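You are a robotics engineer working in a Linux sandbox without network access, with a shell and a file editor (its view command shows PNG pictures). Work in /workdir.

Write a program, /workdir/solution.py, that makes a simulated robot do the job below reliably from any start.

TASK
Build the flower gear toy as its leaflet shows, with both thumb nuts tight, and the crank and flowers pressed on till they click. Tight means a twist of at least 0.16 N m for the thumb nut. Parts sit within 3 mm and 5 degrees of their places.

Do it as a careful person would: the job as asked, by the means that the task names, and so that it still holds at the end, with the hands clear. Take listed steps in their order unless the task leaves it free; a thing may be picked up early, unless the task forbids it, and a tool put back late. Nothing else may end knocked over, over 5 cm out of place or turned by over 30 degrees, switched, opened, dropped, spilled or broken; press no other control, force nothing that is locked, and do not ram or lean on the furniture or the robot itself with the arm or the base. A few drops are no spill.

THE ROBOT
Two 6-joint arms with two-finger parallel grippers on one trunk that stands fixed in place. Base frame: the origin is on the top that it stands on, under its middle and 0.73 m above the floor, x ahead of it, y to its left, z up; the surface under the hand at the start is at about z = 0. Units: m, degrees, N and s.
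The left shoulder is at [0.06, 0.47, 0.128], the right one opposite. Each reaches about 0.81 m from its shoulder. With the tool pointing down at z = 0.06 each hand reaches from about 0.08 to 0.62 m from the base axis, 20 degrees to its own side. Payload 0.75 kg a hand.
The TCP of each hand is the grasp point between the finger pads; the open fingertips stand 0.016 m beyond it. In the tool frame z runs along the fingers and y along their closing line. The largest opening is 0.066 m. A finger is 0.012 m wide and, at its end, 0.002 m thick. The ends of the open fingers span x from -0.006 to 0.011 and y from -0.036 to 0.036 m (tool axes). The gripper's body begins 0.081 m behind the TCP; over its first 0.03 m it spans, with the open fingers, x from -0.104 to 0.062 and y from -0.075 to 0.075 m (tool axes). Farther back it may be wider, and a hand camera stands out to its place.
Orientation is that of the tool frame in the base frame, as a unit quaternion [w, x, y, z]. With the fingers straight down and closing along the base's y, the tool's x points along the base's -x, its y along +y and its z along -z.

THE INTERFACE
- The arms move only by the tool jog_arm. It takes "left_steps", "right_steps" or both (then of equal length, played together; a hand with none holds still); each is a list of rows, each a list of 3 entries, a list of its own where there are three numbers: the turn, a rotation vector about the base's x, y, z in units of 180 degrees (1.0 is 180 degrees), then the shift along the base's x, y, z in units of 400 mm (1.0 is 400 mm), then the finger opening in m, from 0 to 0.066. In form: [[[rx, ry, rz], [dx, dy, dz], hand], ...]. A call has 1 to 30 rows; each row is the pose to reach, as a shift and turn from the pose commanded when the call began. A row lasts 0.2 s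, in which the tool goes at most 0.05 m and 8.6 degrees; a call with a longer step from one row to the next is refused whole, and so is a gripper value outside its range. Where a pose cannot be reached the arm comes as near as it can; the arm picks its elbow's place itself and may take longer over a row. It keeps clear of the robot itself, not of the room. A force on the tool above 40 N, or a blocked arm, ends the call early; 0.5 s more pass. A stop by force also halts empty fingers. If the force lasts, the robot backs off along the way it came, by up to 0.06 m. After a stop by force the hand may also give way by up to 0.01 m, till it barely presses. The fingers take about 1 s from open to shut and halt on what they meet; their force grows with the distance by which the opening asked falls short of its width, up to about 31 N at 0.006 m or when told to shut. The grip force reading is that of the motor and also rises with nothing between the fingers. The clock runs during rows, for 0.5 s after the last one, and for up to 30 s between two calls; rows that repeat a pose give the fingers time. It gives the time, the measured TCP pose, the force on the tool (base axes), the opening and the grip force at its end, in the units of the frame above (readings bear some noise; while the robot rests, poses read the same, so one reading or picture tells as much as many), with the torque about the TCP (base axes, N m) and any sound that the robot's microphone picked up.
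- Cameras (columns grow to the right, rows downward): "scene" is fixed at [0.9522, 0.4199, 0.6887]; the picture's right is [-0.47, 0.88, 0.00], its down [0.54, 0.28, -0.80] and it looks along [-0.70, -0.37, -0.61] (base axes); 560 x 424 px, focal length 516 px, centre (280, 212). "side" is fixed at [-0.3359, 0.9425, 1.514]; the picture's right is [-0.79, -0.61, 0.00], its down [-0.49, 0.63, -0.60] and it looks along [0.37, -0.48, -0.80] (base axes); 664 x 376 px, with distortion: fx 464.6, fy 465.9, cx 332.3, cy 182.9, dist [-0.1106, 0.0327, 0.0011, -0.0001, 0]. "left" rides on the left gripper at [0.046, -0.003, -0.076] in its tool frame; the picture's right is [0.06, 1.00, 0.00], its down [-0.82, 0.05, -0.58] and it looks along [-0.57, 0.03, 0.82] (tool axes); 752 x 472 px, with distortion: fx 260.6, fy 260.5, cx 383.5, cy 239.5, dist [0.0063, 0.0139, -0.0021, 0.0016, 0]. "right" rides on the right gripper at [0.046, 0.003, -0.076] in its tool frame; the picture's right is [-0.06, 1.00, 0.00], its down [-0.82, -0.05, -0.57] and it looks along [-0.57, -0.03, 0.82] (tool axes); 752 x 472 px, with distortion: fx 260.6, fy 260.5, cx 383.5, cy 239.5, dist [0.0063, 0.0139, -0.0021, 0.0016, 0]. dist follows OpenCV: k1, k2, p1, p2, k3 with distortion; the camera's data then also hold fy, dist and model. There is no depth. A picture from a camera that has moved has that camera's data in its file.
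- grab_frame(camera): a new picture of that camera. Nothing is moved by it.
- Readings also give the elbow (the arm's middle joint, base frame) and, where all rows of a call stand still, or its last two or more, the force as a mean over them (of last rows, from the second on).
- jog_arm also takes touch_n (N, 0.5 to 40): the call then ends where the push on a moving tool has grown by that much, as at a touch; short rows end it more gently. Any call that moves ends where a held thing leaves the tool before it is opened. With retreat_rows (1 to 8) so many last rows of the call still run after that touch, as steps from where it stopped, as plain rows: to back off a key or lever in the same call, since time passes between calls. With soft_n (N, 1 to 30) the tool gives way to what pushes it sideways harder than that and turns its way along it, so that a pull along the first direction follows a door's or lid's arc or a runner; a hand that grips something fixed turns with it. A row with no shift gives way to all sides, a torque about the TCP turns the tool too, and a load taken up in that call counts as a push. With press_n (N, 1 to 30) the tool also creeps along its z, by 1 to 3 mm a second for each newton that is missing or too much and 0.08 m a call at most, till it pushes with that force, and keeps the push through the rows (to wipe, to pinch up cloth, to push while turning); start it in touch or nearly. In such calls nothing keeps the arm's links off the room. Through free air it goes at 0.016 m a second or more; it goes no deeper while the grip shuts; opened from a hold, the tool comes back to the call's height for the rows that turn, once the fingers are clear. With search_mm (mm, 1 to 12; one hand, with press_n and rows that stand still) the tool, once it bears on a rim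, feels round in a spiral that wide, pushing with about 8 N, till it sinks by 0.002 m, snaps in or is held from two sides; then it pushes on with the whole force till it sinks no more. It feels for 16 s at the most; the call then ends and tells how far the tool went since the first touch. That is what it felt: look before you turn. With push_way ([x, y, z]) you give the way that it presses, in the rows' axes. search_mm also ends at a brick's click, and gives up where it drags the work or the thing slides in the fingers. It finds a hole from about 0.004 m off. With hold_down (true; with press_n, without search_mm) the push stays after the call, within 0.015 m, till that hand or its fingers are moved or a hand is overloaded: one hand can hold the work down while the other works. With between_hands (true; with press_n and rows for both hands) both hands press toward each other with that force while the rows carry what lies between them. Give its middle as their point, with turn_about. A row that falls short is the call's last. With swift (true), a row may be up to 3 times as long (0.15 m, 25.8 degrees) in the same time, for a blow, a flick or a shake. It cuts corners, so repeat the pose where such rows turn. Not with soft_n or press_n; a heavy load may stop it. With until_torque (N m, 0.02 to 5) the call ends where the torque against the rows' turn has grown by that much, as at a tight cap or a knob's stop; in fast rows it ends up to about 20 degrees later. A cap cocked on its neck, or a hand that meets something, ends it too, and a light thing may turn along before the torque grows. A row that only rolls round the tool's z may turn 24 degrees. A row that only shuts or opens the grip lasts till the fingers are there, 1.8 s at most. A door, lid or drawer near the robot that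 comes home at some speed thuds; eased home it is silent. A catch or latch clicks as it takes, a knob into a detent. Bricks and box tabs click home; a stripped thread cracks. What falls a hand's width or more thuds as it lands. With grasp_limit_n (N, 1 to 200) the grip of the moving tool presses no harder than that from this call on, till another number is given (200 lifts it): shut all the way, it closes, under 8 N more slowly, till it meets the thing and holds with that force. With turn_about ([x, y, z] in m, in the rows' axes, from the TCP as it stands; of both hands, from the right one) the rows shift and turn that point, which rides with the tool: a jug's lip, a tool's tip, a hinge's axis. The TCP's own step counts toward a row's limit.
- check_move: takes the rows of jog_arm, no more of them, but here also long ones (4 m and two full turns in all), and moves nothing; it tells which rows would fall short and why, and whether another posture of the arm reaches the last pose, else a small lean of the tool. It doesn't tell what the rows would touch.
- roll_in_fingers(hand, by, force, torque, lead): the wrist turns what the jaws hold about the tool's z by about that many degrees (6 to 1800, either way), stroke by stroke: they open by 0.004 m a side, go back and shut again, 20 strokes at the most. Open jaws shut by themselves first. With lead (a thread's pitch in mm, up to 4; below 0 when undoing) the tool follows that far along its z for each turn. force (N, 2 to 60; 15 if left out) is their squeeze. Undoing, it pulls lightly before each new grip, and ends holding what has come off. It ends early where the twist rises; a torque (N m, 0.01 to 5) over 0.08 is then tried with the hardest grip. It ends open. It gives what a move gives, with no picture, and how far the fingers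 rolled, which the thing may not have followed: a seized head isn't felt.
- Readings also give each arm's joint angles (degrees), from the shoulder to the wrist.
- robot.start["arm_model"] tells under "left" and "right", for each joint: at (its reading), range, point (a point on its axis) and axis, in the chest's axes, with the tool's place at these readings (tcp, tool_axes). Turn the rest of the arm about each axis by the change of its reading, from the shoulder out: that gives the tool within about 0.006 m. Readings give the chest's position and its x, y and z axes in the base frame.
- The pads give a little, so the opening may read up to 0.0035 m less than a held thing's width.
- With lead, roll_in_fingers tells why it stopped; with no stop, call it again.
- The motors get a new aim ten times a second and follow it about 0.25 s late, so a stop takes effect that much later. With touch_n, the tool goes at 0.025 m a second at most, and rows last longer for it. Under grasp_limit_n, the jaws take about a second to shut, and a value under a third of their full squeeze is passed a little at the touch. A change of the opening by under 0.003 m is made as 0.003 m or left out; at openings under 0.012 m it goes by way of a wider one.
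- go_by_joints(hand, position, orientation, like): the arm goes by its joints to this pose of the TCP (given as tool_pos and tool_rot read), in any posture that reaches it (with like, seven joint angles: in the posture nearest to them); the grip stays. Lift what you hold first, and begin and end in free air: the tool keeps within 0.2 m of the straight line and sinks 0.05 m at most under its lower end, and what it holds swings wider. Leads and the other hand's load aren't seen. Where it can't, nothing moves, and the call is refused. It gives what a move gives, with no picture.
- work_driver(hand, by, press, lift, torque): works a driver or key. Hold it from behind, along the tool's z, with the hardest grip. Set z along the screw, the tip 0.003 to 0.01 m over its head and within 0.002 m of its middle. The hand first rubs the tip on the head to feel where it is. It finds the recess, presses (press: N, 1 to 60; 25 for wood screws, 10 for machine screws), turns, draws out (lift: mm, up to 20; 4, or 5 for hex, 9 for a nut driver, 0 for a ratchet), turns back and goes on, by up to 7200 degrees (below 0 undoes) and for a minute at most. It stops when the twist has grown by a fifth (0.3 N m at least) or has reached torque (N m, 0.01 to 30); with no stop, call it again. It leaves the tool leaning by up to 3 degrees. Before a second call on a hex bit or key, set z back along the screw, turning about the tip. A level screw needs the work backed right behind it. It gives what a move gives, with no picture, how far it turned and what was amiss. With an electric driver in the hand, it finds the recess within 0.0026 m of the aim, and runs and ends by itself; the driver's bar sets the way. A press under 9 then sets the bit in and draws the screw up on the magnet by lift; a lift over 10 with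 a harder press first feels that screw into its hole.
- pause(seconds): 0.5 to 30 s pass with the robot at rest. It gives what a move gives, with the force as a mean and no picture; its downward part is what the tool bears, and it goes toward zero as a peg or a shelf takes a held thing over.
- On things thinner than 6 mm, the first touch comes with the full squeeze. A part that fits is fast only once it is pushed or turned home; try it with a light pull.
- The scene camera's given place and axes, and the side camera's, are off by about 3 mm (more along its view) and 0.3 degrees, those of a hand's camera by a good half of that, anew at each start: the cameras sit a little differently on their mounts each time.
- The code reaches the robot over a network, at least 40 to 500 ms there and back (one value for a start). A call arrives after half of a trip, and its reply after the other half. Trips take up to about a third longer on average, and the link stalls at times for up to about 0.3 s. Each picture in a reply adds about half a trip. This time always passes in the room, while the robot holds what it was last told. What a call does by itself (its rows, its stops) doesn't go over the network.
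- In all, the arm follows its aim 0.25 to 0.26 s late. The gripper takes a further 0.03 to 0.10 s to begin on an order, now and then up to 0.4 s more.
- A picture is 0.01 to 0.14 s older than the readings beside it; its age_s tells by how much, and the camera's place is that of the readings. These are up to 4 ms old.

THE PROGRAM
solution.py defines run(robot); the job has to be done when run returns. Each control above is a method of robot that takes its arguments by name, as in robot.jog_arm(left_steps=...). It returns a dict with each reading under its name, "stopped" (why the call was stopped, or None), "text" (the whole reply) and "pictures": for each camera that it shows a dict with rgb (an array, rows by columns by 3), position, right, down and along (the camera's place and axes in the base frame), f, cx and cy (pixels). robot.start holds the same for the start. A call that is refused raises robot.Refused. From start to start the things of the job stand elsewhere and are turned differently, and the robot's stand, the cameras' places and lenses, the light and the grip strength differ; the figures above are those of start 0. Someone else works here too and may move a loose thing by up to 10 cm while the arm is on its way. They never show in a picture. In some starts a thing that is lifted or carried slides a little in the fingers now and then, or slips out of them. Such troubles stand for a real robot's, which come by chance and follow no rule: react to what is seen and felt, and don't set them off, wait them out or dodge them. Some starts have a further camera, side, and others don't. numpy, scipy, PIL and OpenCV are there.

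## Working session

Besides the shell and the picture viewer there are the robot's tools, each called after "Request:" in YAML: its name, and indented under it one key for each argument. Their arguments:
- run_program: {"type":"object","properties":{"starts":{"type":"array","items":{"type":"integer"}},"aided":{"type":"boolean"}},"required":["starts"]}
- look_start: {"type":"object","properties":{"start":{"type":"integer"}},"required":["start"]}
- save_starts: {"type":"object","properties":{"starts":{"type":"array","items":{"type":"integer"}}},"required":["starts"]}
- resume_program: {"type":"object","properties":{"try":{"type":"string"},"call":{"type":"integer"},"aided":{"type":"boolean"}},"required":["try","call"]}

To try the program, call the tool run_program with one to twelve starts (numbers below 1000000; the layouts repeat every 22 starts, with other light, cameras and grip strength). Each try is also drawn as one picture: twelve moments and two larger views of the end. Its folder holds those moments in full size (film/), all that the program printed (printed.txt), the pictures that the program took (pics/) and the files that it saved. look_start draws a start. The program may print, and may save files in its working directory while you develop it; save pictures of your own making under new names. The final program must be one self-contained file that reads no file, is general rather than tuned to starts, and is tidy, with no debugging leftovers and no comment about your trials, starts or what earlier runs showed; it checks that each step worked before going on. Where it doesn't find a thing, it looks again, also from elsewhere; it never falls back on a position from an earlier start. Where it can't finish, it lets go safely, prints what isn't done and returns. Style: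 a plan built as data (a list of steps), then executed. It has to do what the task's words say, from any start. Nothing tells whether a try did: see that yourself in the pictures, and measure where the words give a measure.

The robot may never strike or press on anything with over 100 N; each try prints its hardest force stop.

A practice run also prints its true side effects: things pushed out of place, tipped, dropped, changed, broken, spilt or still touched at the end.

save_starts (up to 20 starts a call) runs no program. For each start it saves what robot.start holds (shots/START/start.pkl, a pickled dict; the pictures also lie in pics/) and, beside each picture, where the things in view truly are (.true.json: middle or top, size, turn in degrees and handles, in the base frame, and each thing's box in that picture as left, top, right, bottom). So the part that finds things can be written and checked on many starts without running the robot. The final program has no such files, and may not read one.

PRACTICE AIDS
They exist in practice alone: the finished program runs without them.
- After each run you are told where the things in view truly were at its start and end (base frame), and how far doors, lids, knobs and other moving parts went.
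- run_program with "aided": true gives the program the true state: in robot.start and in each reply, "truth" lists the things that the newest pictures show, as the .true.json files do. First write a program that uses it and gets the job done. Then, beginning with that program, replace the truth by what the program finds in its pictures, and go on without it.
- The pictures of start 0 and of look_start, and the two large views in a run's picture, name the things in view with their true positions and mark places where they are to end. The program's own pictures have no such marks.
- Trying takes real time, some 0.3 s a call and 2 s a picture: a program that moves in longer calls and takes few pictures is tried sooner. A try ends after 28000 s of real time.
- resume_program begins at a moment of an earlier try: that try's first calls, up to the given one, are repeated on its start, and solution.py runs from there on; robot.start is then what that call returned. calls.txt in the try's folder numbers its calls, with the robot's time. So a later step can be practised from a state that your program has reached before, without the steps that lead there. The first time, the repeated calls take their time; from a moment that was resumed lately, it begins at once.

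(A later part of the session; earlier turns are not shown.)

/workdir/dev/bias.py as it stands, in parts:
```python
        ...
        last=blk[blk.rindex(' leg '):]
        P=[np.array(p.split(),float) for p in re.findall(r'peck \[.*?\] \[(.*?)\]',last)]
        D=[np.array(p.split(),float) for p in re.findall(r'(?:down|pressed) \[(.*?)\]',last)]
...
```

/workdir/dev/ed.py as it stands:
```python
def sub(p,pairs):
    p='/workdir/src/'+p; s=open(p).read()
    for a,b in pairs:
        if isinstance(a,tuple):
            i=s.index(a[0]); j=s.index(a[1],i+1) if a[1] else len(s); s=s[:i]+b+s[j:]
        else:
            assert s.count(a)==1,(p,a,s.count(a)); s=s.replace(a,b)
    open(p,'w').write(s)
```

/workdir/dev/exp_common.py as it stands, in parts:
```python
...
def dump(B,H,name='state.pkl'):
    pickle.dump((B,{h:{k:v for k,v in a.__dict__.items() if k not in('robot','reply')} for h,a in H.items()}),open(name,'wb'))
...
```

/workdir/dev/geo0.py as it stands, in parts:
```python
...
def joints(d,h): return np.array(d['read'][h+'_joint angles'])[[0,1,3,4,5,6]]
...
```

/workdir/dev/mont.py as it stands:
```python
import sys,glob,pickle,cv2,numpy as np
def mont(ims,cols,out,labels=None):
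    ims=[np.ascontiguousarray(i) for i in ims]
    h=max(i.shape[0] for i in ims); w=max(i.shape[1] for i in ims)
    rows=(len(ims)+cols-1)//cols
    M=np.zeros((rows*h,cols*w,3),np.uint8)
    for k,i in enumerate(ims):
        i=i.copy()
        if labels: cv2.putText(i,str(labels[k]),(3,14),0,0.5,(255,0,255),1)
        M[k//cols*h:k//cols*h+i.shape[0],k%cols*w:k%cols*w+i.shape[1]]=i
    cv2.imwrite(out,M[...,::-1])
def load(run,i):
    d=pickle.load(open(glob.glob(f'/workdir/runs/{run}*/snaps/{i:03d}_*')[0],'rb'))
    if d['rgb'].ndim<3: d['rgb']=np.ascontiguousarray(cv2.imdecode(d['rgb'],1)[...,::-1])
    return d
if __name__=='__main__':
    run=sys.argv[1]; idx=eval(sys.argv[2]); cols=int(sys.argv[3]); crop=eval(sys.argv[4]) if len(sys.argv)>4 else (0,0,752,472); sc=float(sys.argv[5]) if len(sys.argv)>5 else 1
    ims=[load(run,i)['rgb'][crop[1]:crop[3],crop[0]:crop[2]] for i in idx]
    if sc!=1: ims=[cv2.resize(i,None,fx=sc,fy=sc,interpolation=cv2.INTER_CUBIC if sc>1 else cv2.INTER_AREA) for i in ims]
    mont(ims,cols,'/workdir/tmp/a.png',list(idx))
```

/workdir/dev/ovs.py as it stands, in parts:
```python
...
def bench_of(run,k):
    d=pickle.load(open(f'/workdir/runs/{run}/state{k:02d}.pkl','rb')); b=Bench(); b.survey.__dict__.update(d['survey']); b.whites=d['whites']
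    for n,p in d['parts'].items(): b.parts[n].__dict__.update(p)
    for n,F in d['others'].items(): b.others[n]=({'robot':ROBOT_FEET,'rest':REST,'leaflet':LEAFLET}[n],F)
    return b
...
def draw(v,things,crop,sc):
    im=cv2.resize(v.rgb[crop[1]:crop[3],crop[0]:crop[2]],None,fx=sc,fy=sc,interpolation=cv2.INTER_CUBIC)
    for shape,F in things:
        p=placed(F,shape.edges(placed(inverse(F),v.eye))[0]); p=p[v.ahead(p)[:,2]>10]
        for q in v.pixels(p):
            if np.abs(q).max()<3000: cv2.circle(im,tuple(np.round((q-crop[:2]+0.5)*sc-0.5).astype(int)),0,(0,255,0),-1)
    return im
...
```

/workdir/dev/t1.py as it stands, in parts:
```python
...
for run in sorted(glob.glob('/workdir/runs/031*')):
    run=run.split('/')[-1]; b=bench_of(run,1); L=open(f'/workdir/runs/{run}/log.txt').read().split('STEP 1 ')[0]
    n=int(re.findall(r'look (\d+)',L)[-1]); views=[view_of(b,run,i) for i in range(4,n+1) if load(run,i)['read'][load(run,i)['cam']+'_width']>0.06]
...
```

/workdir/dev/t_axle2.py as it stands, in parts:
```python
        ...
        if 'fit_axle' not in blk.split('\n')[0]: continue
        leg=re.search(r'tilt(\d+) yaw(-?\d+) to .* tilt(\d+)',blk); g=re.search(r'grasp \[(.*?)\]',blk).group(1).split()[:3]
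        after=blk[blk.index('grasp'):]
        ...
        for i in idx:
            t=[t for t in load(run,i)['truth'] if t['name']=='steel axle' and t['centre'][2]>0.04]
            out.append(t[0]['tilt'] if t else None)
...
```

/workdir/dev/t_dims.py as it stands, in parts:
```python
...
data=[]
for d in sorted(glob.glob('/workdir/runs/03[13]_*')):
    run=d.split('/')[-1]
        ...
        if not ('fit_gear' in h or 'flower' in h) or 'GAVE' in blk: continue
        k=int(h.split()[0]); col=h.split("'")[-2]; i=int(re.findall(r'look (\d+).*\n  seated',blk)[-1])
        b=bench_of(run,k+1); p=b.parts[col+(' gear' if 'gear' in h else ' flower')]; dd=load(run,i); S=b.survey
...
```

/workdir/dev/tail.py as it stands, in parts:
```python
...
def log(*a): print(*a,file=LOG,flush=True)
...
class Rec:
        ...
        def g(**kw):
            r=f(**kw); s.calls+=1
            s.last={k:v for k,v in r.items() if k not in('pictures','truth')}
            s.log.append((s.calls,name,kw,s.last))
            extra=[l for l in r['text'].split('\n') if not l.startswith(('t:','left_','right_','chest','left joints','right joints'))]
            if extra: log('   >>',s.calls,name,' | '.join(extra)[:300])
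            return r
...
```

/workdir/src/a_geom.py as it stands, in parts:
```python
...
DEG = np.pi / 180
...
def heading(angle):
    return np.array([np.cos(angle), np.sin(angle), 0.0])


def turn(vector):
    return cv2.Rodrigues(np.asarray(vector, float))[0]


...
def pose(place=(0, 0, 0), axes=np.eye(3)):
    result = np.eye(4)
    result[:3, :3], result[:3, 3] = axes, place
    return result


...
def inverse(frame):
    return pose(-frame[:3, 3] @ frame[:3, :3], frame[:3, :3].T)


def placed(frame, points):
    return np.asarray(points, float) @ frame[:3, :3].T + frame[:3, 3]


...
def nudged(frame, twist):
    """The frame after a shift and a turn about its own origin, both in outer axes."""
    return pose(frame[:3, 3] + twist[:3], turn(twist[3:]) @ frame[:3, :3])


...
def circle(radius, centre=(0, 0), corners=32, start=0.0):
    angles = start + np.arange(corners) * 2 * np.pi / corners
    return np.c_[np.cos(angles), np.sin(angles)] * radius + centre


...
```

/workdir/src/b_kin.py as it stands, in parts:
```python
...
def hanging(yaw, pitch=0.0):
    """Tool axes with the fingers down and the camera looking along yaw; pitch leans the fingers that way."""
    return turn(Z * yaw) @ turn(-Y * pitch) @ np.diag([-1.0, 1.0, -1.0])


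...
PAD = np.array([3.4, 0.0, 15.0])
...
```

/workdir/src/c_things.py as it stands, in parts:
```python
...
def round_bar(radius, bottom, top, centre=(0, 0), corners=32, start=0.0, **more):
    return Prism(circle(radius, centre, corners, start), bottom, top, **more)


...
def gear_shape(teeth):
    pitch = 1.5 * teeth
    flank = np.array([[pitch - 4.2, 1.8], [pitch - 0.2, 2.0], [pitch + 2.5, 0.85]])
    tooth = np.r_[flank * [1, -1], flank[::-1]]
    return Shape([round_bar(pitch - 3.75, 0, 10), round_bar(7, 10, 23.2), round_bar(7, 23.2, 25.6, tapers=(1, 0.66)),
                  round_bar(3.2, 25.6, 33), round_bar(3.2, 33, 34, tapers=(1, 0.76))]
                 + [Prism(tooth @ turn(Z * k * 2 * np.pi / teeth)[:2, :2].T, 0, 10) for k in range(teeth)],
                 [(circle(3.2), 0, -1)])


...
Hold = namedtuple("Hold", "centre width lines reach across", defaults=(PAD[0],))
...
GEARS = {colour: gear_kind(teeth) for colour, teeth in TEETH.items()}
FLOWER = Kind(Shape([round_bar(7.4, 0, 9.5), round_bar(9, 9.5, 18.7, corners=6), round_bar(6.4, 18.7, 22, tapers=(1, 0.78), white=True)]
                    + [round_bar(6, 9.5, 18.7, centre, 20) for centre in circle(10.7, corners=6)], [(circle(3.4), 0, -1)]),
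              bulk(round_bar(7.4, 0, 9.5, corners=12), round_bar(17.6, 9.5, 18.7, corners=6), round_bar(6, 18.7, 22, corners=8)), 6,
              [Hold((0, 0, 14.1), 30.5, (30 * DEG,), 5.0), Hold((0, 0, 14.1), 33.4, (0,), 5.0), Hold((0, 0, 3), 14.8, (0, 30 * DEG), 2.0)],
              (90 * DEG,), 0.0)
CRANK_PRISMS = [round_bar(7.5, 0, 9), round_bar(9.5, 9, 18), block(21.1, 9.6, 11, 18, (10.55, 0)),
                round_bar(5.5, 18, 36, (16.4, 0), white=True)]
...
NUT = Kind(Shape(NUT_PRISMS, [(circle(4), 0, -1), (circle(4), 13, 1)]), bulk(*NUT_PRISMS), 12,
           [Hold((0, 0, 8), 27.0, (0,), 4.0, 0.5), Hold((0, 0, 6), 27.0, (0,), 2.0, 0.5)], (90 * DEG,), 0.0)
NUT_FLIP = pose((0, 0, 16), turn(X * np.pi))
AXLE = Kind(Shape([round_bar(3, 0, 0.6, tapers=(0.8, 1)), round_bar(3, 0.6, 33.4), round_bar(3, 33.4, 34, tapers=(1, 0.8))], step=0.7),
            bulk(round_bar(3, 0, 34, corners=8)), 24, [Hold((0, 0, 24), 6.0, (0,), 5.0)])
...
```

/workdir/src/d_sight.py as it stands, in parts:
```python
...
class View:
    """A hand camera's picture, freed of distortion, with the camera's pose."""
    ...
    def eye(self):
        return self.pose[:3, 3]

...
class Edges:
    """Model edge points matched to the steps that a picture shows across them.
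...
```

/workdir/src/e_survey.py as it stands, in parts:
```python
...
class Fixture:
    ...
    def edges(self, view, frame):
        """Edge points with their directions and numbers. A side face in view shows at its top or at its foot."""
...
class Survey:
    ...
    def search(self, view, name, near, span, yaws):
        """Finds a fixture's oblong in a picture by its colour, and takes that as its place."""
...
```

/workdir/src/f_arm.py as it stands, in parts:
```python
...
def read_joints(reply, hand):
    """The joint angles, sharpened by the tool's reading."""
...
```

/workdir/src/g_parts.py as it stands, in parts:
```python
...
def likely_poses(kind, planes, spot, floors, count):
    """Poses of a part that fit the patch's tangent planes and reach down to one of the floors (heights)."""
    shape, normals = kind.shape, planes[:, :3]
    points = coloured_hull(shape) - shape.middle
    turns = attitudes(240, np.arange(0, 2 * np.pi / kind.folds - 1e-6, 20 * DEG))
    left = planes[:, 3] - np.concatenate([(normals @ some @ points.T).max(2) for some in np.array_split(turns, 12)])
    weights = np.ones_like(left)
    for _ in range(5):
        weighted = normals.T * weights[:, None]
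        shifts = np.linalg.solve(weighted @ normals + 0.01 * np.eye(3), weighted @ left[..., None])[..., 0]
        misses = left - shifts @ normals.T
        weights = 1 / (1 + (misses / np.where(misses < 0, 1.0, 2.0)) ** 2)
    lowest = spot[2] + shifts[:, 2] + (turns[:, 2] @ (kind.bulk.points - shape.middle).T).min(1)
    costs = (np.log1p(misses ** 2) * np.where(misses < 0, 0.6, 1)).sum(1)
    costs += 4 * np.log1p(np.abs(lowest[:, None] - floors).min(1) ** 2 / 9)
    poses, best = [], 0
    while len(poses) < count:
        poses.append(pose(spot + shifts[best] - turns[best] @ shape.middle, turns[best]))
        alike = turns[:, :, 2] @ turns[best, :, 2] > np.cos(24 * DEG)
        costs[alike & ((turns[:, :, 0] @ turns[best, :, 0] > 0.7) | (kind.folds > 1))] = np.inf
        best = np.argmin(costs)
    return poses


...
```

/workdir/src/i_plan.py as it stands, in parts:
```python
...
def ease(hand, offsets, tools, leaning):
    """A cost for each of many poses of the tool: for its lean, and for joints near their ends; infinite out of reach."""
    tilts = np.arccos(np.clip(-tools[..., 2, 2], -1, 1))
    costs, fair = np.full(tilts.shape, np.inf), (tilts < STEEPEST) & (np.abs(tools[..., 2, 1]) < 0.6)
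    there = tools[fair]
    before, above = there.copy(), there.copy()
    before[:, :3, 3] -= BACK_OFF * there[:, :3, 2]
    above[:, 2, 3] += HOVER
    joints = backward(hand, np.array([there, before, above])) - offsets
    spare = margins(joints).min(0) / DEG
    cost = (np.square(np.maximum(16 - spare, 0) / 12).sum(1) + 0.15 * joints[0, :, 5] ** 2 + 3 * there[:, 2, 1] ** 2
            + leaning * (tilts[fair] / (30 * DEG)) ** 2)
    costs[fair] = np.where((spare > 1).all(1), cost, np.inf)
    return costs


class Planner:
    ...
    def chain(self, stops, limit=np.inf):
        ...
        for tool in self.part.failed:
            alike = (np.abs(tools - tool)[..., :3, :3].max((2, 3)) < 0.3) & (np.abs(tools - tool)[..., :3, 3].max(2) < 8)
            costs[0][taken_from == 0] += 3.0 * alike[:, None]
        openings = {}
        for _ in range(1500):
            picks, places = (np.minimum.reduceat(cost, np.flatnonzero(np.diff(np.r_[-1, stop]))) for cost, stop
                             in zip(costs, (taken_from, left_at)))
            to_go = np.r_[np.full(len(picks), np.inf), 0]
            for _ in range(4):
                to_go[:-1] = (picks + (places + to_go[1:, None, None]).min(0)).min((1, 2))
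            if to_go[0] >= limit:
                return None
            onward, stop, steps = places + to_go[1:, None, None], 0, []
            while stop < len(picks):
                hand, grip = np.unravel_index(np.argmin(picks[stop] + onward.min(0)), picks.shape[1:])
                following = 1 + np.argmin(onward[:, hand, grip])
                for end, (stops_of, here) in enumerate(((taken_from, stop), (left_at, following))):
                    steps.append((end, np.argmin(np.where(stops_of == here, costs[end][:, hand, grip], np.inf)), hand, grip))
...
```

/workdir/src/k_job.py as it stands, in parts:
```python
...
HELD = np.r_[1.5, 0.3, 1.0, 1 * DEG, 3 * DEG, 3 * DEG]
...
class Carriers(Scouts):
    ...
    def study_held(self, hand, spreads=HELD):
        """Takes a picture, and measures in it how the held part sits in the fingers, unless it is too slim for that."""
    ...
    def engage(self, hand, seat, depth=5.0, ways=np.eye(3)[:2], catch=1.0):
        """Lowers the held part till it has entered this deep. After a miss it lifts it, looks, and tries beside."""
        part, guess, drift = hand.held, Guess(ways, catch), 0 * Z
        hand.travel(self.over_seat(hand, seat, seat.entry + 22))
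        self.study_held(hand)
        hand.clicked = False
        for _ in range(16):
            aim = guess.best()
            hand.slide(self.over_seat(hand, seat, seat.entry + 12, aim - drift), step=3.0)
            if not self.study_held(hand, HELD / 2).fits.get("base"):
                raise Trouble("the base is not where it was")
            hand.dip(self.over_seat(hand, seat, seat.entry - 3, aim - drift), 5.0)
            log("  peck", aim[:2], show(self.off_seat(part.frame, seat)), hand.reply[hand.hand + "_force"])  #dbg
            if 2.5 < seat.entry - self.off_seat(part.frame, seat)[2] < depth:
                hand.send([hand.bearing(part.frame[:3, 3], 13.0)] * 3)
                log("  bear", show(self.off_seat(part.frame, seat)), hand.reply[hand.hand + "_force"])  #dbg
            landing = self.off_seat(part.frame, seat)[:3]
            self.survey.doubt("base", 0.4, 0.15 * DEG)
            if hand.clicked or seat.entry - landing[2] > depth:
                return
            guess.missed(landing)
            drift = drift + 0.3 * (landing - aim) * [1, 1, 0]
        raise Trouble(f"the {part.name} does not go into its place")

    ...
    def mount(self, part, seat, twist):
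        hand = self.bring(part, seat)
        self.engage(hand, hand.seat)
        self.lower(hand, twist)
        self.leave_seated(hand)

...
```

```bash
cd /workdir/dev; python3 - <<'E'
from ed import sub
sub('c_things.py',[("[[pitch - 4.2, 1.8], [pitch - 0.2, 2.0], [pitch + 2.5, 0.85]]","[[pitch - 4.2, 2.3], [pitch - 0.2, 2.2], [pitch + 2.55, 1.1]]"),
("round_bar(pitch - 3.75, 0, 10)","round_bar(pitch - 3.7, 0, 10)"),
("round_bar(6.4, 18.7, 22, tapers=(1, 0.78), white=True)","round_bar(6.5, 18.7, 21.3, tapers=(1, 0.84), white=True)"),
("circle(10.7, corners=6)","circle(10.8, corners=6)"),
("""              (90 * DEG,), 0.0)
CRANK_PRISMS""","""              (90 * DEG, 180 * DEG), 0.0)
CRANK_PRISMS"""),
("Hold((0, 0, 6), 27.0, (0,), 2.0, 0.5)], (90 * DEG,), 0.0)","Hold((0, 0, 6), 27.0, (0,), 2.0, 0.5)], (90 * DEG, 180 * DEG), 0.0)")])
sub('i_plan.py',[("""            + leaning * (tilts[fair] / (30 * DEG)) ** 2)
    costs[fair] = np.where((spare > 1).all(1), cost, np.inf)""","""            + leaning * (tilts[fair] / (30 * DEG)) ** 2 + np.square(np.maximum(50 - joints[..., 2].min(0) / DEG, 0) / 14))
    costs[fair] = np.where((spare > 1).all(1) & (joints[..., 2].min(0) > 25 * DEG), cost, np.inf)"""),
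("for its lean, and for joints near their ends; infinite out of reach","for its lean, joints near their ends and a stretched elbow; infinite out of reach"),
("for _ in range(4):\n                to_go","for _ in range(5):\n                to_go")])
sub('k_job.py',[("""            if not self.study_held(hand, HELD / 2).fits.get("base"):""","""            if self.study_held(hand, HELD / 2).fits.get("base") is False:""")])
E
sed -n '/STEP 4/,/STEP 5/p' ../runs/033_start66/log.txt | cut -c1-170; python3 mont.py 033_start66 "[39,40,42,44,46,48,50,51,52,53,54,55]" 6 "(316,110,456,290)" 2; cat t_plan.py
```

```text
STEP 4 fit_axle ['blue'] call 104 t 173.8 real 216 cpu 24
  plan 4.7 1 legs, checks 2
 leg left hold 6.0 from [229.37 253.09   5.  ] tilt9 yaw-44 to [301.04 -69.49  10.  ] tilt9 yaw-16 (19.0, 14.0)
  look 38 {'base': True, 'gear b': True, 'strip': True} 1.5
  before 0.50 [-0.21  0.47 -0.03  0.35 -0.27  0.04]
  grasp [ 1.68  0.66 -0.63  0.09  0.11 -0.01] width 4.4 6.0
  look 39 {'base': True, 'flower': True, 'strip': True} 3.3
  look 40 {'base': True, 'flower': True, 'strip': True} 0.5
  peck [-0. -0.] [ 0.57 -1.27 12.89 -0.31 -0.1   0.05] [-3.0, 8.8, 7.2]
  look 41 {'base': True, 'flower': True, 'strip': True} 0.8
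  peck [-0.   0.3] [ 0.21 -0.52 12.88 -0.25 -0.15 -0.02] [-5.5, 14.5, 2.0]
  look 42 {'base': True, 'flower': True, 'strip': True} 1.4
  peck [-0.3  0.3] [-0.61  1.41 13.21 -0.22 -0.18  0.17] [-1.5, 4.1, 5.3]
  look 43 {'base': True, 'flower': True, 'strip': True} 5.9
  peck [-0.   0.3] [ 1.26 -0.4  12.25 -0.38 -0.33 -0.16] [3.5, -9.5, 13.2]
  look 44 {'base': True, 'flower': True, 'strip': True} 1.0
  peck [-0.3  0.3] [-2.15  0.23 12.36 -0.15  0.13  0.08] [-6.4, 15.4, 6.6]
  look 45 {'base': True, 'flower': True, 'strip': True} 0.3
  peck [-0.3  0.3] [ 0.79  0.63 12.08 -0.13 -0.31  0.13] [2.8, -5.8, 11.7]
  look 46 {'base': True, 'flower': True, 'strip': True} 0.2
  peck [-0.6 -0. ] [-0.89  0.29 11.91 -0.05 -0.22 -0.16] [1.7, -3.9, 11.2]
  look 47 {'base': True, 'flower': True, 'strip': True} 2.1
  peck [-0.6 -0.6] [-0.58 -0.12 11.61 -0.23 -0.28  0.08] [-3.7, 10.0, 6.4]
  look 48 {'base': True, 'flower': True, 'strip': True} 1.9
  peck [-0.9 -1.2] [ 0.5  -1.39 10.51 -0.29 -0.07 -0.  ] [0.2, 1.6, 8.7]
  bear [ 0.43 -1.34 10.49 -0.28  0.22  0.08] [-4.2, 11.1, 6.1]
  look 49 {'base': True, 'flower': True, 'strip': True} 1.0
  peck [0.9 1.2] [ 1.04  1.37  9.8   0.07 -0.22  0.27] [-3.8, 10.3, 5.4]
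  bear [ 1.05  1.67  9.74  0.08 -0.06  0.32] [-2.5, 6.9, 6.2]
  look 50 {'base': True, 'flower': True, 'strip': True} 4.2
  peck [-1.2 -1.2] [-2.01 -0.71  9.65  0.1   0.14 -0.18] [-1.3, 3.5, 6.8]
  bear [-2.05 -0.58  9.63  0.2   0.45  0.03] [-3.6, 10.2, 6.2]
  look 51 {'base': True, 'flower': True, 'strip': True} 1.3
  peck [-0.9 -1.5] [-0.71 -0.92  9.7   0.16 -0.1   0.06] [0.7, -2.8, 8.5]
  bear [-0.74 -0.79  9.65  0.1   0.1   0.16] [0.9, -2.2, 9.0]
  look 52 {'base': True, 'flower': True, 'strip': True} 0.7
  peck [1.5 0.6] [-0.56  0.66  9.49 -0.08  0.13 -0.11] [-3.1, 10.1, 4.4]
  bear [-0.69  1.19  9.41 -0.11  0.34  0.09] [-1.6, 4.7, 5.8]
  look 53 {'base': True, 'flower': True, 'strip': True} 0.5
  peck [1.8 0.3] [ 2.47 -0.22  8.81 -0.15  0.05  0.16] [3.3, -6.5, 8.8]
  down [ 5.55 -1.32  6.63 -0.61 -0.61  0.06] [-4.3, 14.2, 10.1]
  down [ 5.51 -1.52  6.61 -0.46 -0.32 -0.06] [-4.6, 12.2, 8.4]
  down [ 4.83 -2.83  6.25 -0.37 -0.37 -0.14] [0.3, -1.5, 10.3]
  down [ 6.79 -4.09  4.01 -0.73 -0.52  0.28] [-2.2, 7.0, 5.2]
  look 54 {'base': True, 'flower': True, 'strip': True} 0.9
  seated 0.34 [ 0.69  1.67  0.43  1.3  -0.23  0.06]
STEP 5 fit_axle ['pink'] call 168 t 280.3 real 349 cpu 27
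from ovs import *
import i_plan,k_job,h_bench
i_plan.log=print
def describe(T): return 'tilt%d yaw%d'%(angle_between(T[:3,2],-Z)/DEG,np.arctan2(-T[0,1],T[1,1])/DEG)
b=bench_of('027_start2',20); part=b.parts['crank']
goals=b.survey.frame('base')@pose((HOLES['green'],AXLE_LINE,HUB_TOP))@spins(24)
def plan():
    leg=Planner(b,part,goals,SIDE,4.0).first_leg()
    print(leg.hand,leg.grip.hold.width,leg.start[:3,3],describe(leg.start@leg.grip.tool),leg.end[:3,3],describe(leg.end@leg.grip.tool),leg.opening)
    print('   J',backward(leg.hand,leg.start@leg.grip.tool)/DEG,backward(leg.hand,leg.end@leg.grip.tool)/DEG)
    return leg
leg=plan(); part.leave(leg.end); print(leg.end); F=leg.end; leg=plan()
for tw in ([0.9,-1,1.6,3,1,1],[0,0,0,3,0,0],[0,0,-1,0,0,0],[0,0,0,0,0,1]):
    part.leave(nudged(F,np.array(tw)*[1,1,1,DEG,DEG,DEG])); plan()
for g in grips_of(CRANK): 
    if abs(abs(g.tool[0,1])-1)<0.01: print(g.hold.width,g.tool[:3,1],g.tool[:3,2])
```

View /workdir/tmp/a.png

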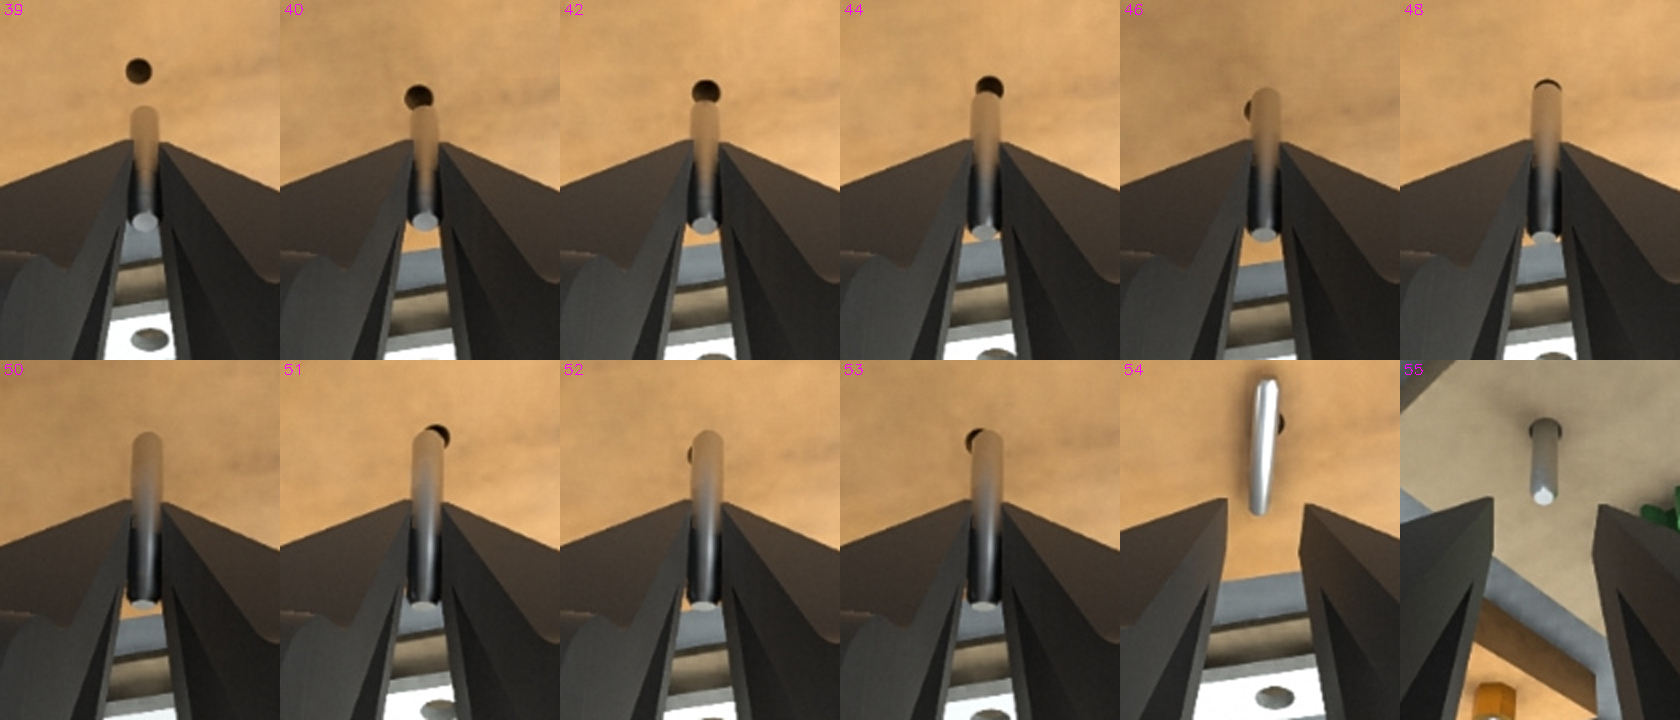

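```bash
cd /workdir/dev; cat > t_axle3.py <<'E'
import re,glob
from ovs import *
data=[]
for d in sorted(glob.glob('/workdir/runs/03[13]_*')):
    run=d.split('/')[-1]
    for blk in open(d+'/log.txt').read().split('STEP ')[1:]:
        h=blk.split('\n')[0]
        if 'fit_axle' not in h: continue
        b=bench_of(run,int(h.split()[0])+1); S=b.survey
        missed=np.array(re.search(r'grasp \[(.*?)\]',blk).group(1).split(),float)*[1,1,1,DEG,DEG,DEG]
        idx=[int(i) for i in re.findall(r'look (\d+)',blk[blk.index('grasp'):])][:-1]; seq=[]
        for i in idx:
            dd=load(run,i); v=View(dd['cam'],dd,read_joints(dd['read'],dd['cam']),dd['read'][dd['cam']+'_width']*1000)
            tool=S.tool(v.hand,v.joints); v.pose=S.mount(v.hand)
            if not seq:
                pitch=round(np.arcsin(-tool[2,0])/DEG/10)*10*DEG
                axes=hanging(-np.pi/2,pitch); g=pose(np.array((0,0,24))-axes@(PAD-5*Z),axes); inh=inverse(g@nudged(np.eye(4),missed*[1,0,1,0,1,1]))
            t=[t for t in dd['truth'] if t['name']=='steel axle' and t['centre'][2]>0.04]
            v.rgb=v.rgb[:320,:480].copy(); v.blind=v.blind[:320,:480].copy()
            seq.append((i,v,t[0]['tilt'] if t else None))
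        data.append((run,h[:1],pitch,inh,seq))
pickle.dump(data,open('/workdir/tmp/axles.pkl','wb'))
ims=[]
for run,k,pitch,inh,seq in data[::3]:
    ims.append(draw(seq[1][1],[(AXLE.shape,inh)],(346,140,426,250),2.5))
mont(ims,8,'/workdir/tmp/a.png')
E
python3 t_axle3.py
```

```text
(no output)
```

View /workdir/tmp/a.png

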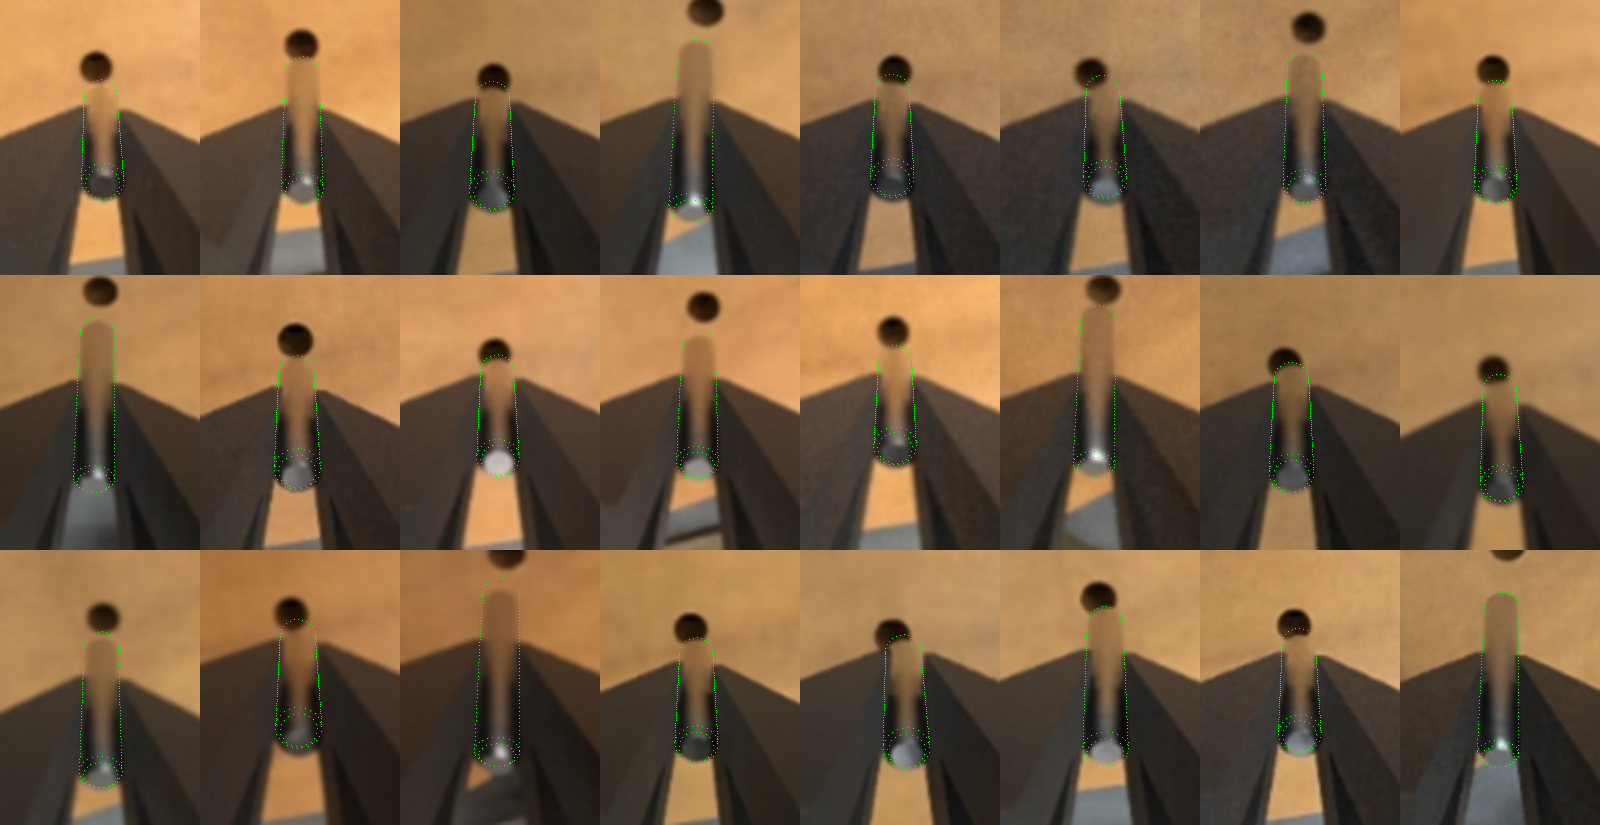

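```bash
cd /workdir/dev; cat > t_axle4.py <<'E'
from ovs import *
data=pickle.load(open('/workdir/tmp/axles.pkl','rb'))
def score(v,F,mode):
    pts,ways,outer=AXLE.shape.edges(placed(inverse(F),v.eye))
    e=Edges(v,v.rgb,placed(F,pts),ways@F[:3,:3].T,2,least=3.0)
    hit=e.found*np.exp(-0.5*(e.offsets/0.8)**2)*np.minimum(e.strength/8,1)
    tip=outer&(ways[:,2]==0)&(pts[:,2]<2); top=outer&(ways[:,2]==0)&(pts[:,2]>32); side=outer&(ways[:,2]!=0)&(pts[:,2]<6)
    return hit[tip].mean(),hit[top].mean(),hit[side].mean()
about=pose(PAD-4*Z); SW=np.arange(-30,31,1.0); allb=[]
for run,k,pitch,inh,seq in data:
    out=[]
    for i,v,t in seq:
        s=np.array([score(v,about@pose(axes=turn(Y*sw*DEG))@inverse(about)@inh,0) for sw in SW])
        tot=s@(1,0.5,0.5); b=np.argmax(tot)
        out.append('%s:%d(%d,%d) %.1f/%.1f'%(t,SW[b],SW[np.argmax(s[:,0])],SW[np.argmax(s[:,1])],tot[b],tot[30]))
    print(run[4:],k,'p%d'%(pitch/DEG),' | '.join(out))
E
python3 t_axle4.py
```

```text
start44 1 p0 1:-3(-4,0) 1.5/1.1 | 1:0(-4,-1) 1.4/1.4
start44 2 p0 0:-2(-2,-2) 1.6/1.2 | 0:9(9,-2) 1.5/1.4
start44 3 p0 0:-2(-2,-2) 1.6/1.1 | 0:-1(-1,-2) 1.3/1.1
start44 4 p10 1:-1(-1,-20) 1.7/1.5 | 1:-1(0,-3) 1.4/1.4
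start44 5 p20 0:-2(-2,-20) 1.8/1.3 | 1:-1(-1,-20) 1.6/1.4
start45 1 p0 0:-26(-26,2) nan/1.0 | 0:-26(-26,2) nan/0.8
start45 2 p0 0:-27(-27,3) nan/0.8 | 0:-27(-27,3) nan/0.8
start45 3 p0 1:-27(-26,1) nan/1.2 | 1:-27(-26,0) nan/1.2
start45 4 p10 0:-2(-2,-21) 1.7/1.2 | 1:-1(-1,-2) 1.7/1.4
start45 5 p20 0:-2(-2,-2) 1.8/1.1 | 0:-2(-2,-2) 1.7/1.1
start47 1 p0 0:-26(-26,5) nan/0.5 | 0:-26(-26,4) nan/0.9
start47 2 p0 0:-26(-26,5) nan/0.5 | 0:-26(-26,5) nan/0.6
start47 3 p0 0:-26(-26,6) nan/0.7 | 0:-26(-26,6) nan/0.6
start47 4 p0 1:-27(-27,13) nan/0.6 | 1:-27(-27,11) nan/1.0
start47 5 p0 0:-26(-26,-2) nan/1.2 | 0:-26(-26,-2) nan/1.2
start48 1 p0 0:-26(-6,8) 1.2/0.9 | 0:-4(-4,8) 1.1/0.6
start48 2 p0 0:-3(-3,2) 1.3/0.8 | 0:-2(-2,2) 1.3/1.0
start48 3 p0 0:-5(-4,5) 1.3/0.7 | 0:-3(-3,5) 1.2/0.6
start48 4 p10 0:-2(-2,-1) 1.7/0.9 | 0:-2(-2,-1) 1.8/1.1
start48 5 p20 0:-3(-3,-17) 1.5/0.7 | 0:-3(-3,-17) 1.6/0.8 | 1:-2(-2,-16) 1.4/1.1
start49 1 p0 0:-26(-26,7) nan/0.6 | 0:-26(-26,8) nan/0.9
start49 2 p0 0:-26(-2,-1) nan/1.3 | 0:-26(-26,-1) nan/1.4 | 1:-26(10,0) nan/1.4 | 1:-26(-26,0) nan/1.4
start49 3 p0 0:-26(-26,5) nan/0.7 | 0:-26(-26,5) nan/0.9
start49 4 p10 0:-1(-1,-4) 1.7/1.5 | 0:-1(-1,-4) 1.6/1.5
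start49 5 p20 0:-3(-3,-19) 1.7/1.1 | 0:-3(-3,-19) 1.7/1.0
start50 1 p0 0:-26(-4,4) nan/1.0 | 0:-26(-4,4) nan/1.0
start50 2 p0 0:-27(-27,3) nan/1.0 | 0:-27(-27,2) nan/1.2
start50 3 p0 0:-27(-2,3) nan/1.0 | 0:-27(-26,3) nan/1.2
start50 4 p0 0:-28(-28,-1) nan/1.1 | 1:-28(-28,-1) nan/1.3
start50 5 p20 0:-2(-2,-21) 1.7/1.2 | 0:-2(-2,-22) 1.7/1.3
start51 1 p0 0:-26(-3,-1) 1.4/0.7 | 0:-26(-2,-1) 1.4/0.9
start51 2 p0 0:-2(-2,-1) 1.7/1.0 | 0:-1(-1,-1) 1.4/1.0
start51 3 p0 0:-5(-5,5) 1.3/0.5 | 0:-26(-4,5) 1.1/0.7
start51 4 p10 0:-3(-3,0) 1.7/0.8 | 0:-3(-3,3) 1.7/0.9
start51 5 p20 0:-2(-2,-2) 1.6/1.2 | 0:-2(-2,-2) 1.4/1.0
start52 1 p0 0:-26(-26,3) nan/1.0 | 0:-26(-26,3) nan/1.1
start52 2 p0 0:-26(-25,3) nan/0.9 | 0:-26(-25,3) nan/1.2 | None:-26(-25,18) nan/0.7 | None:-26(-25,8) nan/0.4
start52 3 p0 0:-26(-26,-4) nan/1.2 | 0:-26(-26,-5) nan/1.1
start52 4 p10 0:-2(-2,-2) 1.7/1.1 | 0:-2(12,-2) 1.3/1.1
start52 5 p20 0:0(0,-7) 1.6/1.6 | 1:-2(0,-5) 1.4/1.3 | 1:0(0,-6) 1.4/1.4
start53 1 p0 0:-26(-26,2) nan/1.4 | 0:-26(-26,1) nan/1.4
start53 2 p0 0:-27(-27,-2) nan/1.5 | 1:-27(-27,-2) nan/1.2
start53 3 p0 0:-28(-27,-1) nan/1.0 | 0:-28(-27,-1) nan/1.0
start53 4 p10 0:1(1,-23) 1.5/1.3 | 1:-6(1,-7) 1.2/1.2
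start53 5 p20 0:1(1,-23) 1.6/1.4 | 0:0(0,-8) 1.4/1.4 | 1:1(1,-8) 1.6/1.4 | 0:2(2,-8) 1.4/1.2
start54 1 p0 0:-5(-5,5) 1.3/0.7 | 0:-3(-3,4) 1.2/0.7
start54 2 p0 0:-5(-5,6) 1.1/0.4 | 0:-28(11,6) 1.1/0.4
start54 3 p0 0:-5(17,3) 1.2/0.4 | 0:-28(-4,3) 1.1/0.6 | None:16(16,-28) 1.1/0.7 | None:13(13,25) 0.4/0.0
start54 4 p10 0:-4(-4,-17) 1.6/0.7 | 0:-4(16,1) 1.4/1.1
start54 5 p20 0:-3(-3,-19) 1.5/0.9 | 0:-3(-3,-4) 1.6/0.9
start55 1 p0 0:-30(-30,9) 1.1/0.6 | 0:-7(-7,9) 1.1/0.4 | None:14(14,-30) 1.0/0.7 | None:4(4,-28) 0.3/0.0
start55 2 p0 0:-5(14,9) 1.1/0.6 | 0:-30(-29,9) 1.1/0.5
start55 3 p0 0:-7(-7,14) 1.1/0.3 | 0:-5(-5,13) 0.9/0.6 | 1:5(5,15) 1.5/1.0 | None:14(14,-30) 1.0/0.3 | None:8(8,9) 0.5/0.1
start55 4 p10 0:-6(-6,6) 1.5/0.4 | 0:-7(-7,8) 1.5/0.6
start55 5 p20 0:-7(-7,-11) 1.6/0.4 | 0:-7(-7,-10) 1.6/0.4
start56 1 p0 0:-26(-5,7) nan/0.9 | 0:-26(7,7) nan/0.8
start56 2 p0 0:-27(-27,0) nan/1.0 | 0:-27(-27,1) nan/1.1
start56 3 p0 0:-27(-27,-1) nan/1.6 | 0:-27(-27,-2) nan/1.4
start56 4 p10 0:1(1,-11) 1.7/1.6 | 0:13(13,-10) 1.5/1.2
start56 5 p20 0:0(0,-3) 1.7/1.7 | 1:-1(18,-6) 1.5/1.4
start66 1 p0 0:-3(-3,1) 1.3/0.8 | 1:-26(-26,2) 1.1/0.7
start66 2 p0 1:-1(15,-1) 1.5/1.4 | 1:-1(-1,-1) 1.5/1.2
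start66 3 p0 1:-2(-3,1) 1.4/1.1 | 0:-2(-2,1) 1.2/1.0
start66 4 p10 1:-1(0,-5) 1.6/1.6 | 1:0(0,-5) 1.6/1.6 | 3:2(2,-1) 1.6/1.2 | 4:3(15,2) 1.7/1.3 | 4:3(3,3) 1.8/1.2 | 10:8(8,10) 1.6/0.9 | 10:8(8,12) 1.6/0.8 | 13:10(10,18) 1.7/0.7 | 14:11(11,23) 1.4/0.7 | 16:16(16,18) 1.6/0.8 | 21:18(18,-10) 1.5/0.7 | 25:20(20,-12) 1.5/0.9 | 25:22(22,5) 1.3/0.9 | 26:21(21,4) 1.4/1.0 | 26:21(21,-3) 1.4/1.0
start66 5 p20 0:-7(-6,-9) 1.7/0.5 | 0:-6(-6,-10) 1.7/0.8 | 1:-6(3,-7) 1.8/1.0
start70 1 p0 0:-1(-2,0) 1.6/1.5 | 0:-1(-1,0) 1.6/1.4 | 1:0(-1,0) 1.6/1.6
start70 2 p0 1:-4(-4,6) 1.5/1.0 | 0:-3(-3,6) 1.3/1.0
start70 3 p0 0:-3(-3,5) 1.5/0.8 | 0:-26(-3,5) 1.4/0.9
start70 4 p10 0:-1(-1,-4) 1.6/1.2 | 0:-1(12,-4) 1.6/1.1
start70 5 p20 0:-1(-1,-22) 1.6/1.5 | 0:-1(-1,-6) 1.7/1.6/workdir/dev/t_axle4.py:8: RuntimeWarning: Mean of empty slice.
  return hit[tip].mean(),hit[top].mean(),hit[side].mean()
numpy/_core/_methods.py:144: RuntimeWarning: invalid value encountered in scalar divide
  ret = ret.dtype.type(ret / rcount)
```

```bash
cd /workdir/dev; cat > t_axle5.py <<'E'
from ovs import *
import re
data=pickle.load(open('/workdir/tmp/axles.pkl','rb'))
def score(v,F):
    pts,ways,outer=AXLE.shape.edges(placed(inverse(F),v.eye))
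    e=Edges(v,v.rgb,placed(F,pts),ways@F[:3,:3].T,2,least=3.0)
    hit=e.found*np.exp(-0.5*(e.offsets/0.8)**2)*np.minimum(e.strength/8,1)
    return hit[outer&(ways[:,2]==0)&(pts[:,2]<2)].mean(),hit[outer&(ways[:,2]==0)&(pts[:,2]>32)].mean()
SW=np.arange(-3.5,2.1,0.2); R=[]
for run,k,pitch,inh,seq in data:
    if run.endswith('66') and k=='4': continue
    blk=open(f'/workdir/runs/{run}/log.txt').read().split('STEP ')[1+int(k)]
    yaw=float(re.findall(r'to .*\] tilt\d+ yaw(-?\d+)',blk)[-1])*DEG
    D=np.array(re.findall(r'down \[(.*?)\]',blk)[-1].split(),float); P=np.array(re.findall(r'peck \[.*?\] \[(.*?)\]',blk)[-1].split(),float)
    s=np.array([score(seq[0][1],inh@pose(X*-sw)) for sw in SW])
    R.append((int(run[-2:]),pitch/DEG,SW[np.argmax(s[:,0])],SW[np.argmax(s[:,1])],D[:3]@heading(yaw),P[:3]@heading(yaw),D[2],blk.count('peck')))
R=np.array(R)
for r in np.unique(R[:,0]): print(R[R[:,0]==r].mean(0),R[R[:,0]==r].std(0)[2:7])
print(np.corrcoef(R[:,2:].T))
E
python3 t_axle5.py
```

```text
[44.    6.   -0.5  -0.1   0.21 -0.11 -0.76  1.  ] [0.51 0.   0.38 0.51 0.32]
[45.    6.   -0.5  -0.18 -0.03 -0.25 -1.18  1.  ] [0.38 0.1  0.3  0.28 0.16]
[47.    0.    0.62 -0.22 -0.53 -0.77 -1.29  1.  ] [1.27 0.16 0.57 0.46 0.44]
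[48.    6.   -0.38 -0.06 -0.75 -0.8  -0.84  1.2 ] [1.7  0.15 0.14 0.54 0.27]
[49.    6.   -0.58 -0.14 -0.11 -0.27 -1.23  1.4 ] [0.52 0.08 0.67 0.5  0.33]
[50.    4.    0.54 -0.06 -0.2  -0.24 -0.99  1.  ] [0.66 0.08 0.54 0.46 0.26]
[51.    6.    0.14 -0.14 -0.24 -0.42 -0.86  1.  ] [0.83 0.08 0.48 0.4  0.4 ]
[52.    6.    0.14  0.22  0.06 -0.26 -1.08  1.2 ] [1.02 0.48 0.62 0.46 0.3 ]
[53.    6.   -0.18 -0.34  0.32  0.3  -0.59  1.4 ] [0.16 0.59 0.34 0.43 0.9 ]
[54.    6.   -0.9  -0.3  -0.21 -0.62 -0.95  1.  ] [0.13 0.   0.63 0.27 0.35]
[55.    6.   -0.66 -0.14 -0.79 -1.15 -1.15  1.2 ] [1.42 0.08 0.21 0.36 0.3 ]
[56.    6.   -0.34 -0.02  0.2  -0.2  -0.8   1.  ] [0.5  0.2  0.42 0.47 0.79]
[66.    5.    0.85  0.3  -0.39 -0.37 -1.25  1.25] [0.55 0.69 0.45 0.28 0.5 ]
[70.    6.   -0.06 -0.22 -0.24 -0.35 -1.09  1.2 ] [0.76 0.1  0.34 0.27 0.67]
[[ 1.    0.14 -0.05  0.09 -0.04 -0.01]
 [ 0.14  1.   -0.11 -0.04 -0.04 -0.04]
 [-0.05 -0.11  1.    0.83  0.38  0.08]
 [ 0.09 -0.04  0.83  1.    0.35  0.21]
 [-0.04 -0.04  0.38  0.35  1.   -0.1 ]
 [-0.01 -0.04  0.08  0.21 -0.1   1.  ]]
```

```bash
cd /workdir/dev; sed -i 's/inh@pose(X\*-sw)/pose(X*sw)@inh/; s/SW=np.arange(-3.5,2.1,0.2)/SW=np.arange(-3.5,2.6,0.2)/' t_axle5.py; python3 t_axle5.py
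```

```text
[44.    6.   -0.7   0.26  0.21 -0.11 -0.76  1.  ] [0.33 0.08 0.38 0.51 0.32]
[45.    6.   -0.86 -0.02 -0.03 -0.25 -1.18  1.  ] [0.37 0.37 0.3  0.28 0.16]
[47.    0.   -1.58 -0.7  -0.53 -0.77 -1.29  1.  ] [0.59 0.58 0.57 0.46 0.44]
[48.    6.   -1.38  0.06 -0.75 -0.8  -0.84  1.2 ] [0.47 1.24 0.14 0.54 0.27]
[49.    6.   -1.06  0.22 -0.11 -0.27 -1.23  1.4 ] [0.53 1.18 0.67 0.5  0.33]
[50.    4.   -0.9  -0.22 -0.2  -0.24 -0.99  1.  ] [0.33 0.37 0.54 0.46 0.26]
[51.    6.   -1.02  0.02 -0.24 -0.42 -0.86  1.  ] [0.41 0.39 0.48 0.4  0.4 ]
[52.    6.   -0.7   0.5   0.06 -0.26 -1.08  1.2 ] [0.61 1.1  0.62 0.46 0.3 ]
[53.    6.   -0.22  0.5   0.32  0.3  -0.59  1.4 ] [0.55 0.61 0.34 0.43 0.9 ]
[54.    6.   -1.46  0.54 -0.21 -0.62 -0.95  1.  ] [0.43 1.45 0.63 0.27 0.35]
[55.    6.   -2.14 -0.82 -0.79 -1.15 -1.15  1.2 ] [0.2  1.11 0.21 0.36 0.3 ]
[56.    6.   -0.5  -0.22  0.2  -0.2  -0.8   1.  ] [0.73 1.11 0.42 0.47 0.79]
[66.    5.   -1.1   0.15 -0.39 -0.37 -1.25  1.25] [0.65 0.5  0.45 0.28 0.5 ]
[70.    6.   -0.78 -0.06 -0.24 -0.35 -1.09  1.2 ] [0.47 0.64 0.34 0.27 0.67]
[[ 1.    0.57  0.84  0.87  0.55  0.1 ]
 [ 0.57  1.    0.6   0.62  0.43  0.24]
 [ 0.84  0.6   1.    0.83  0.38  0.08]
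 [ 0.87  0.62  0.83  1.    0.35  0.21]
 [ 0.55  0.43  0.38  0.35  1.   -0.1 ]
 [ 0.1   0.24  0.08  0.21 -0.1   1.  ]]
```

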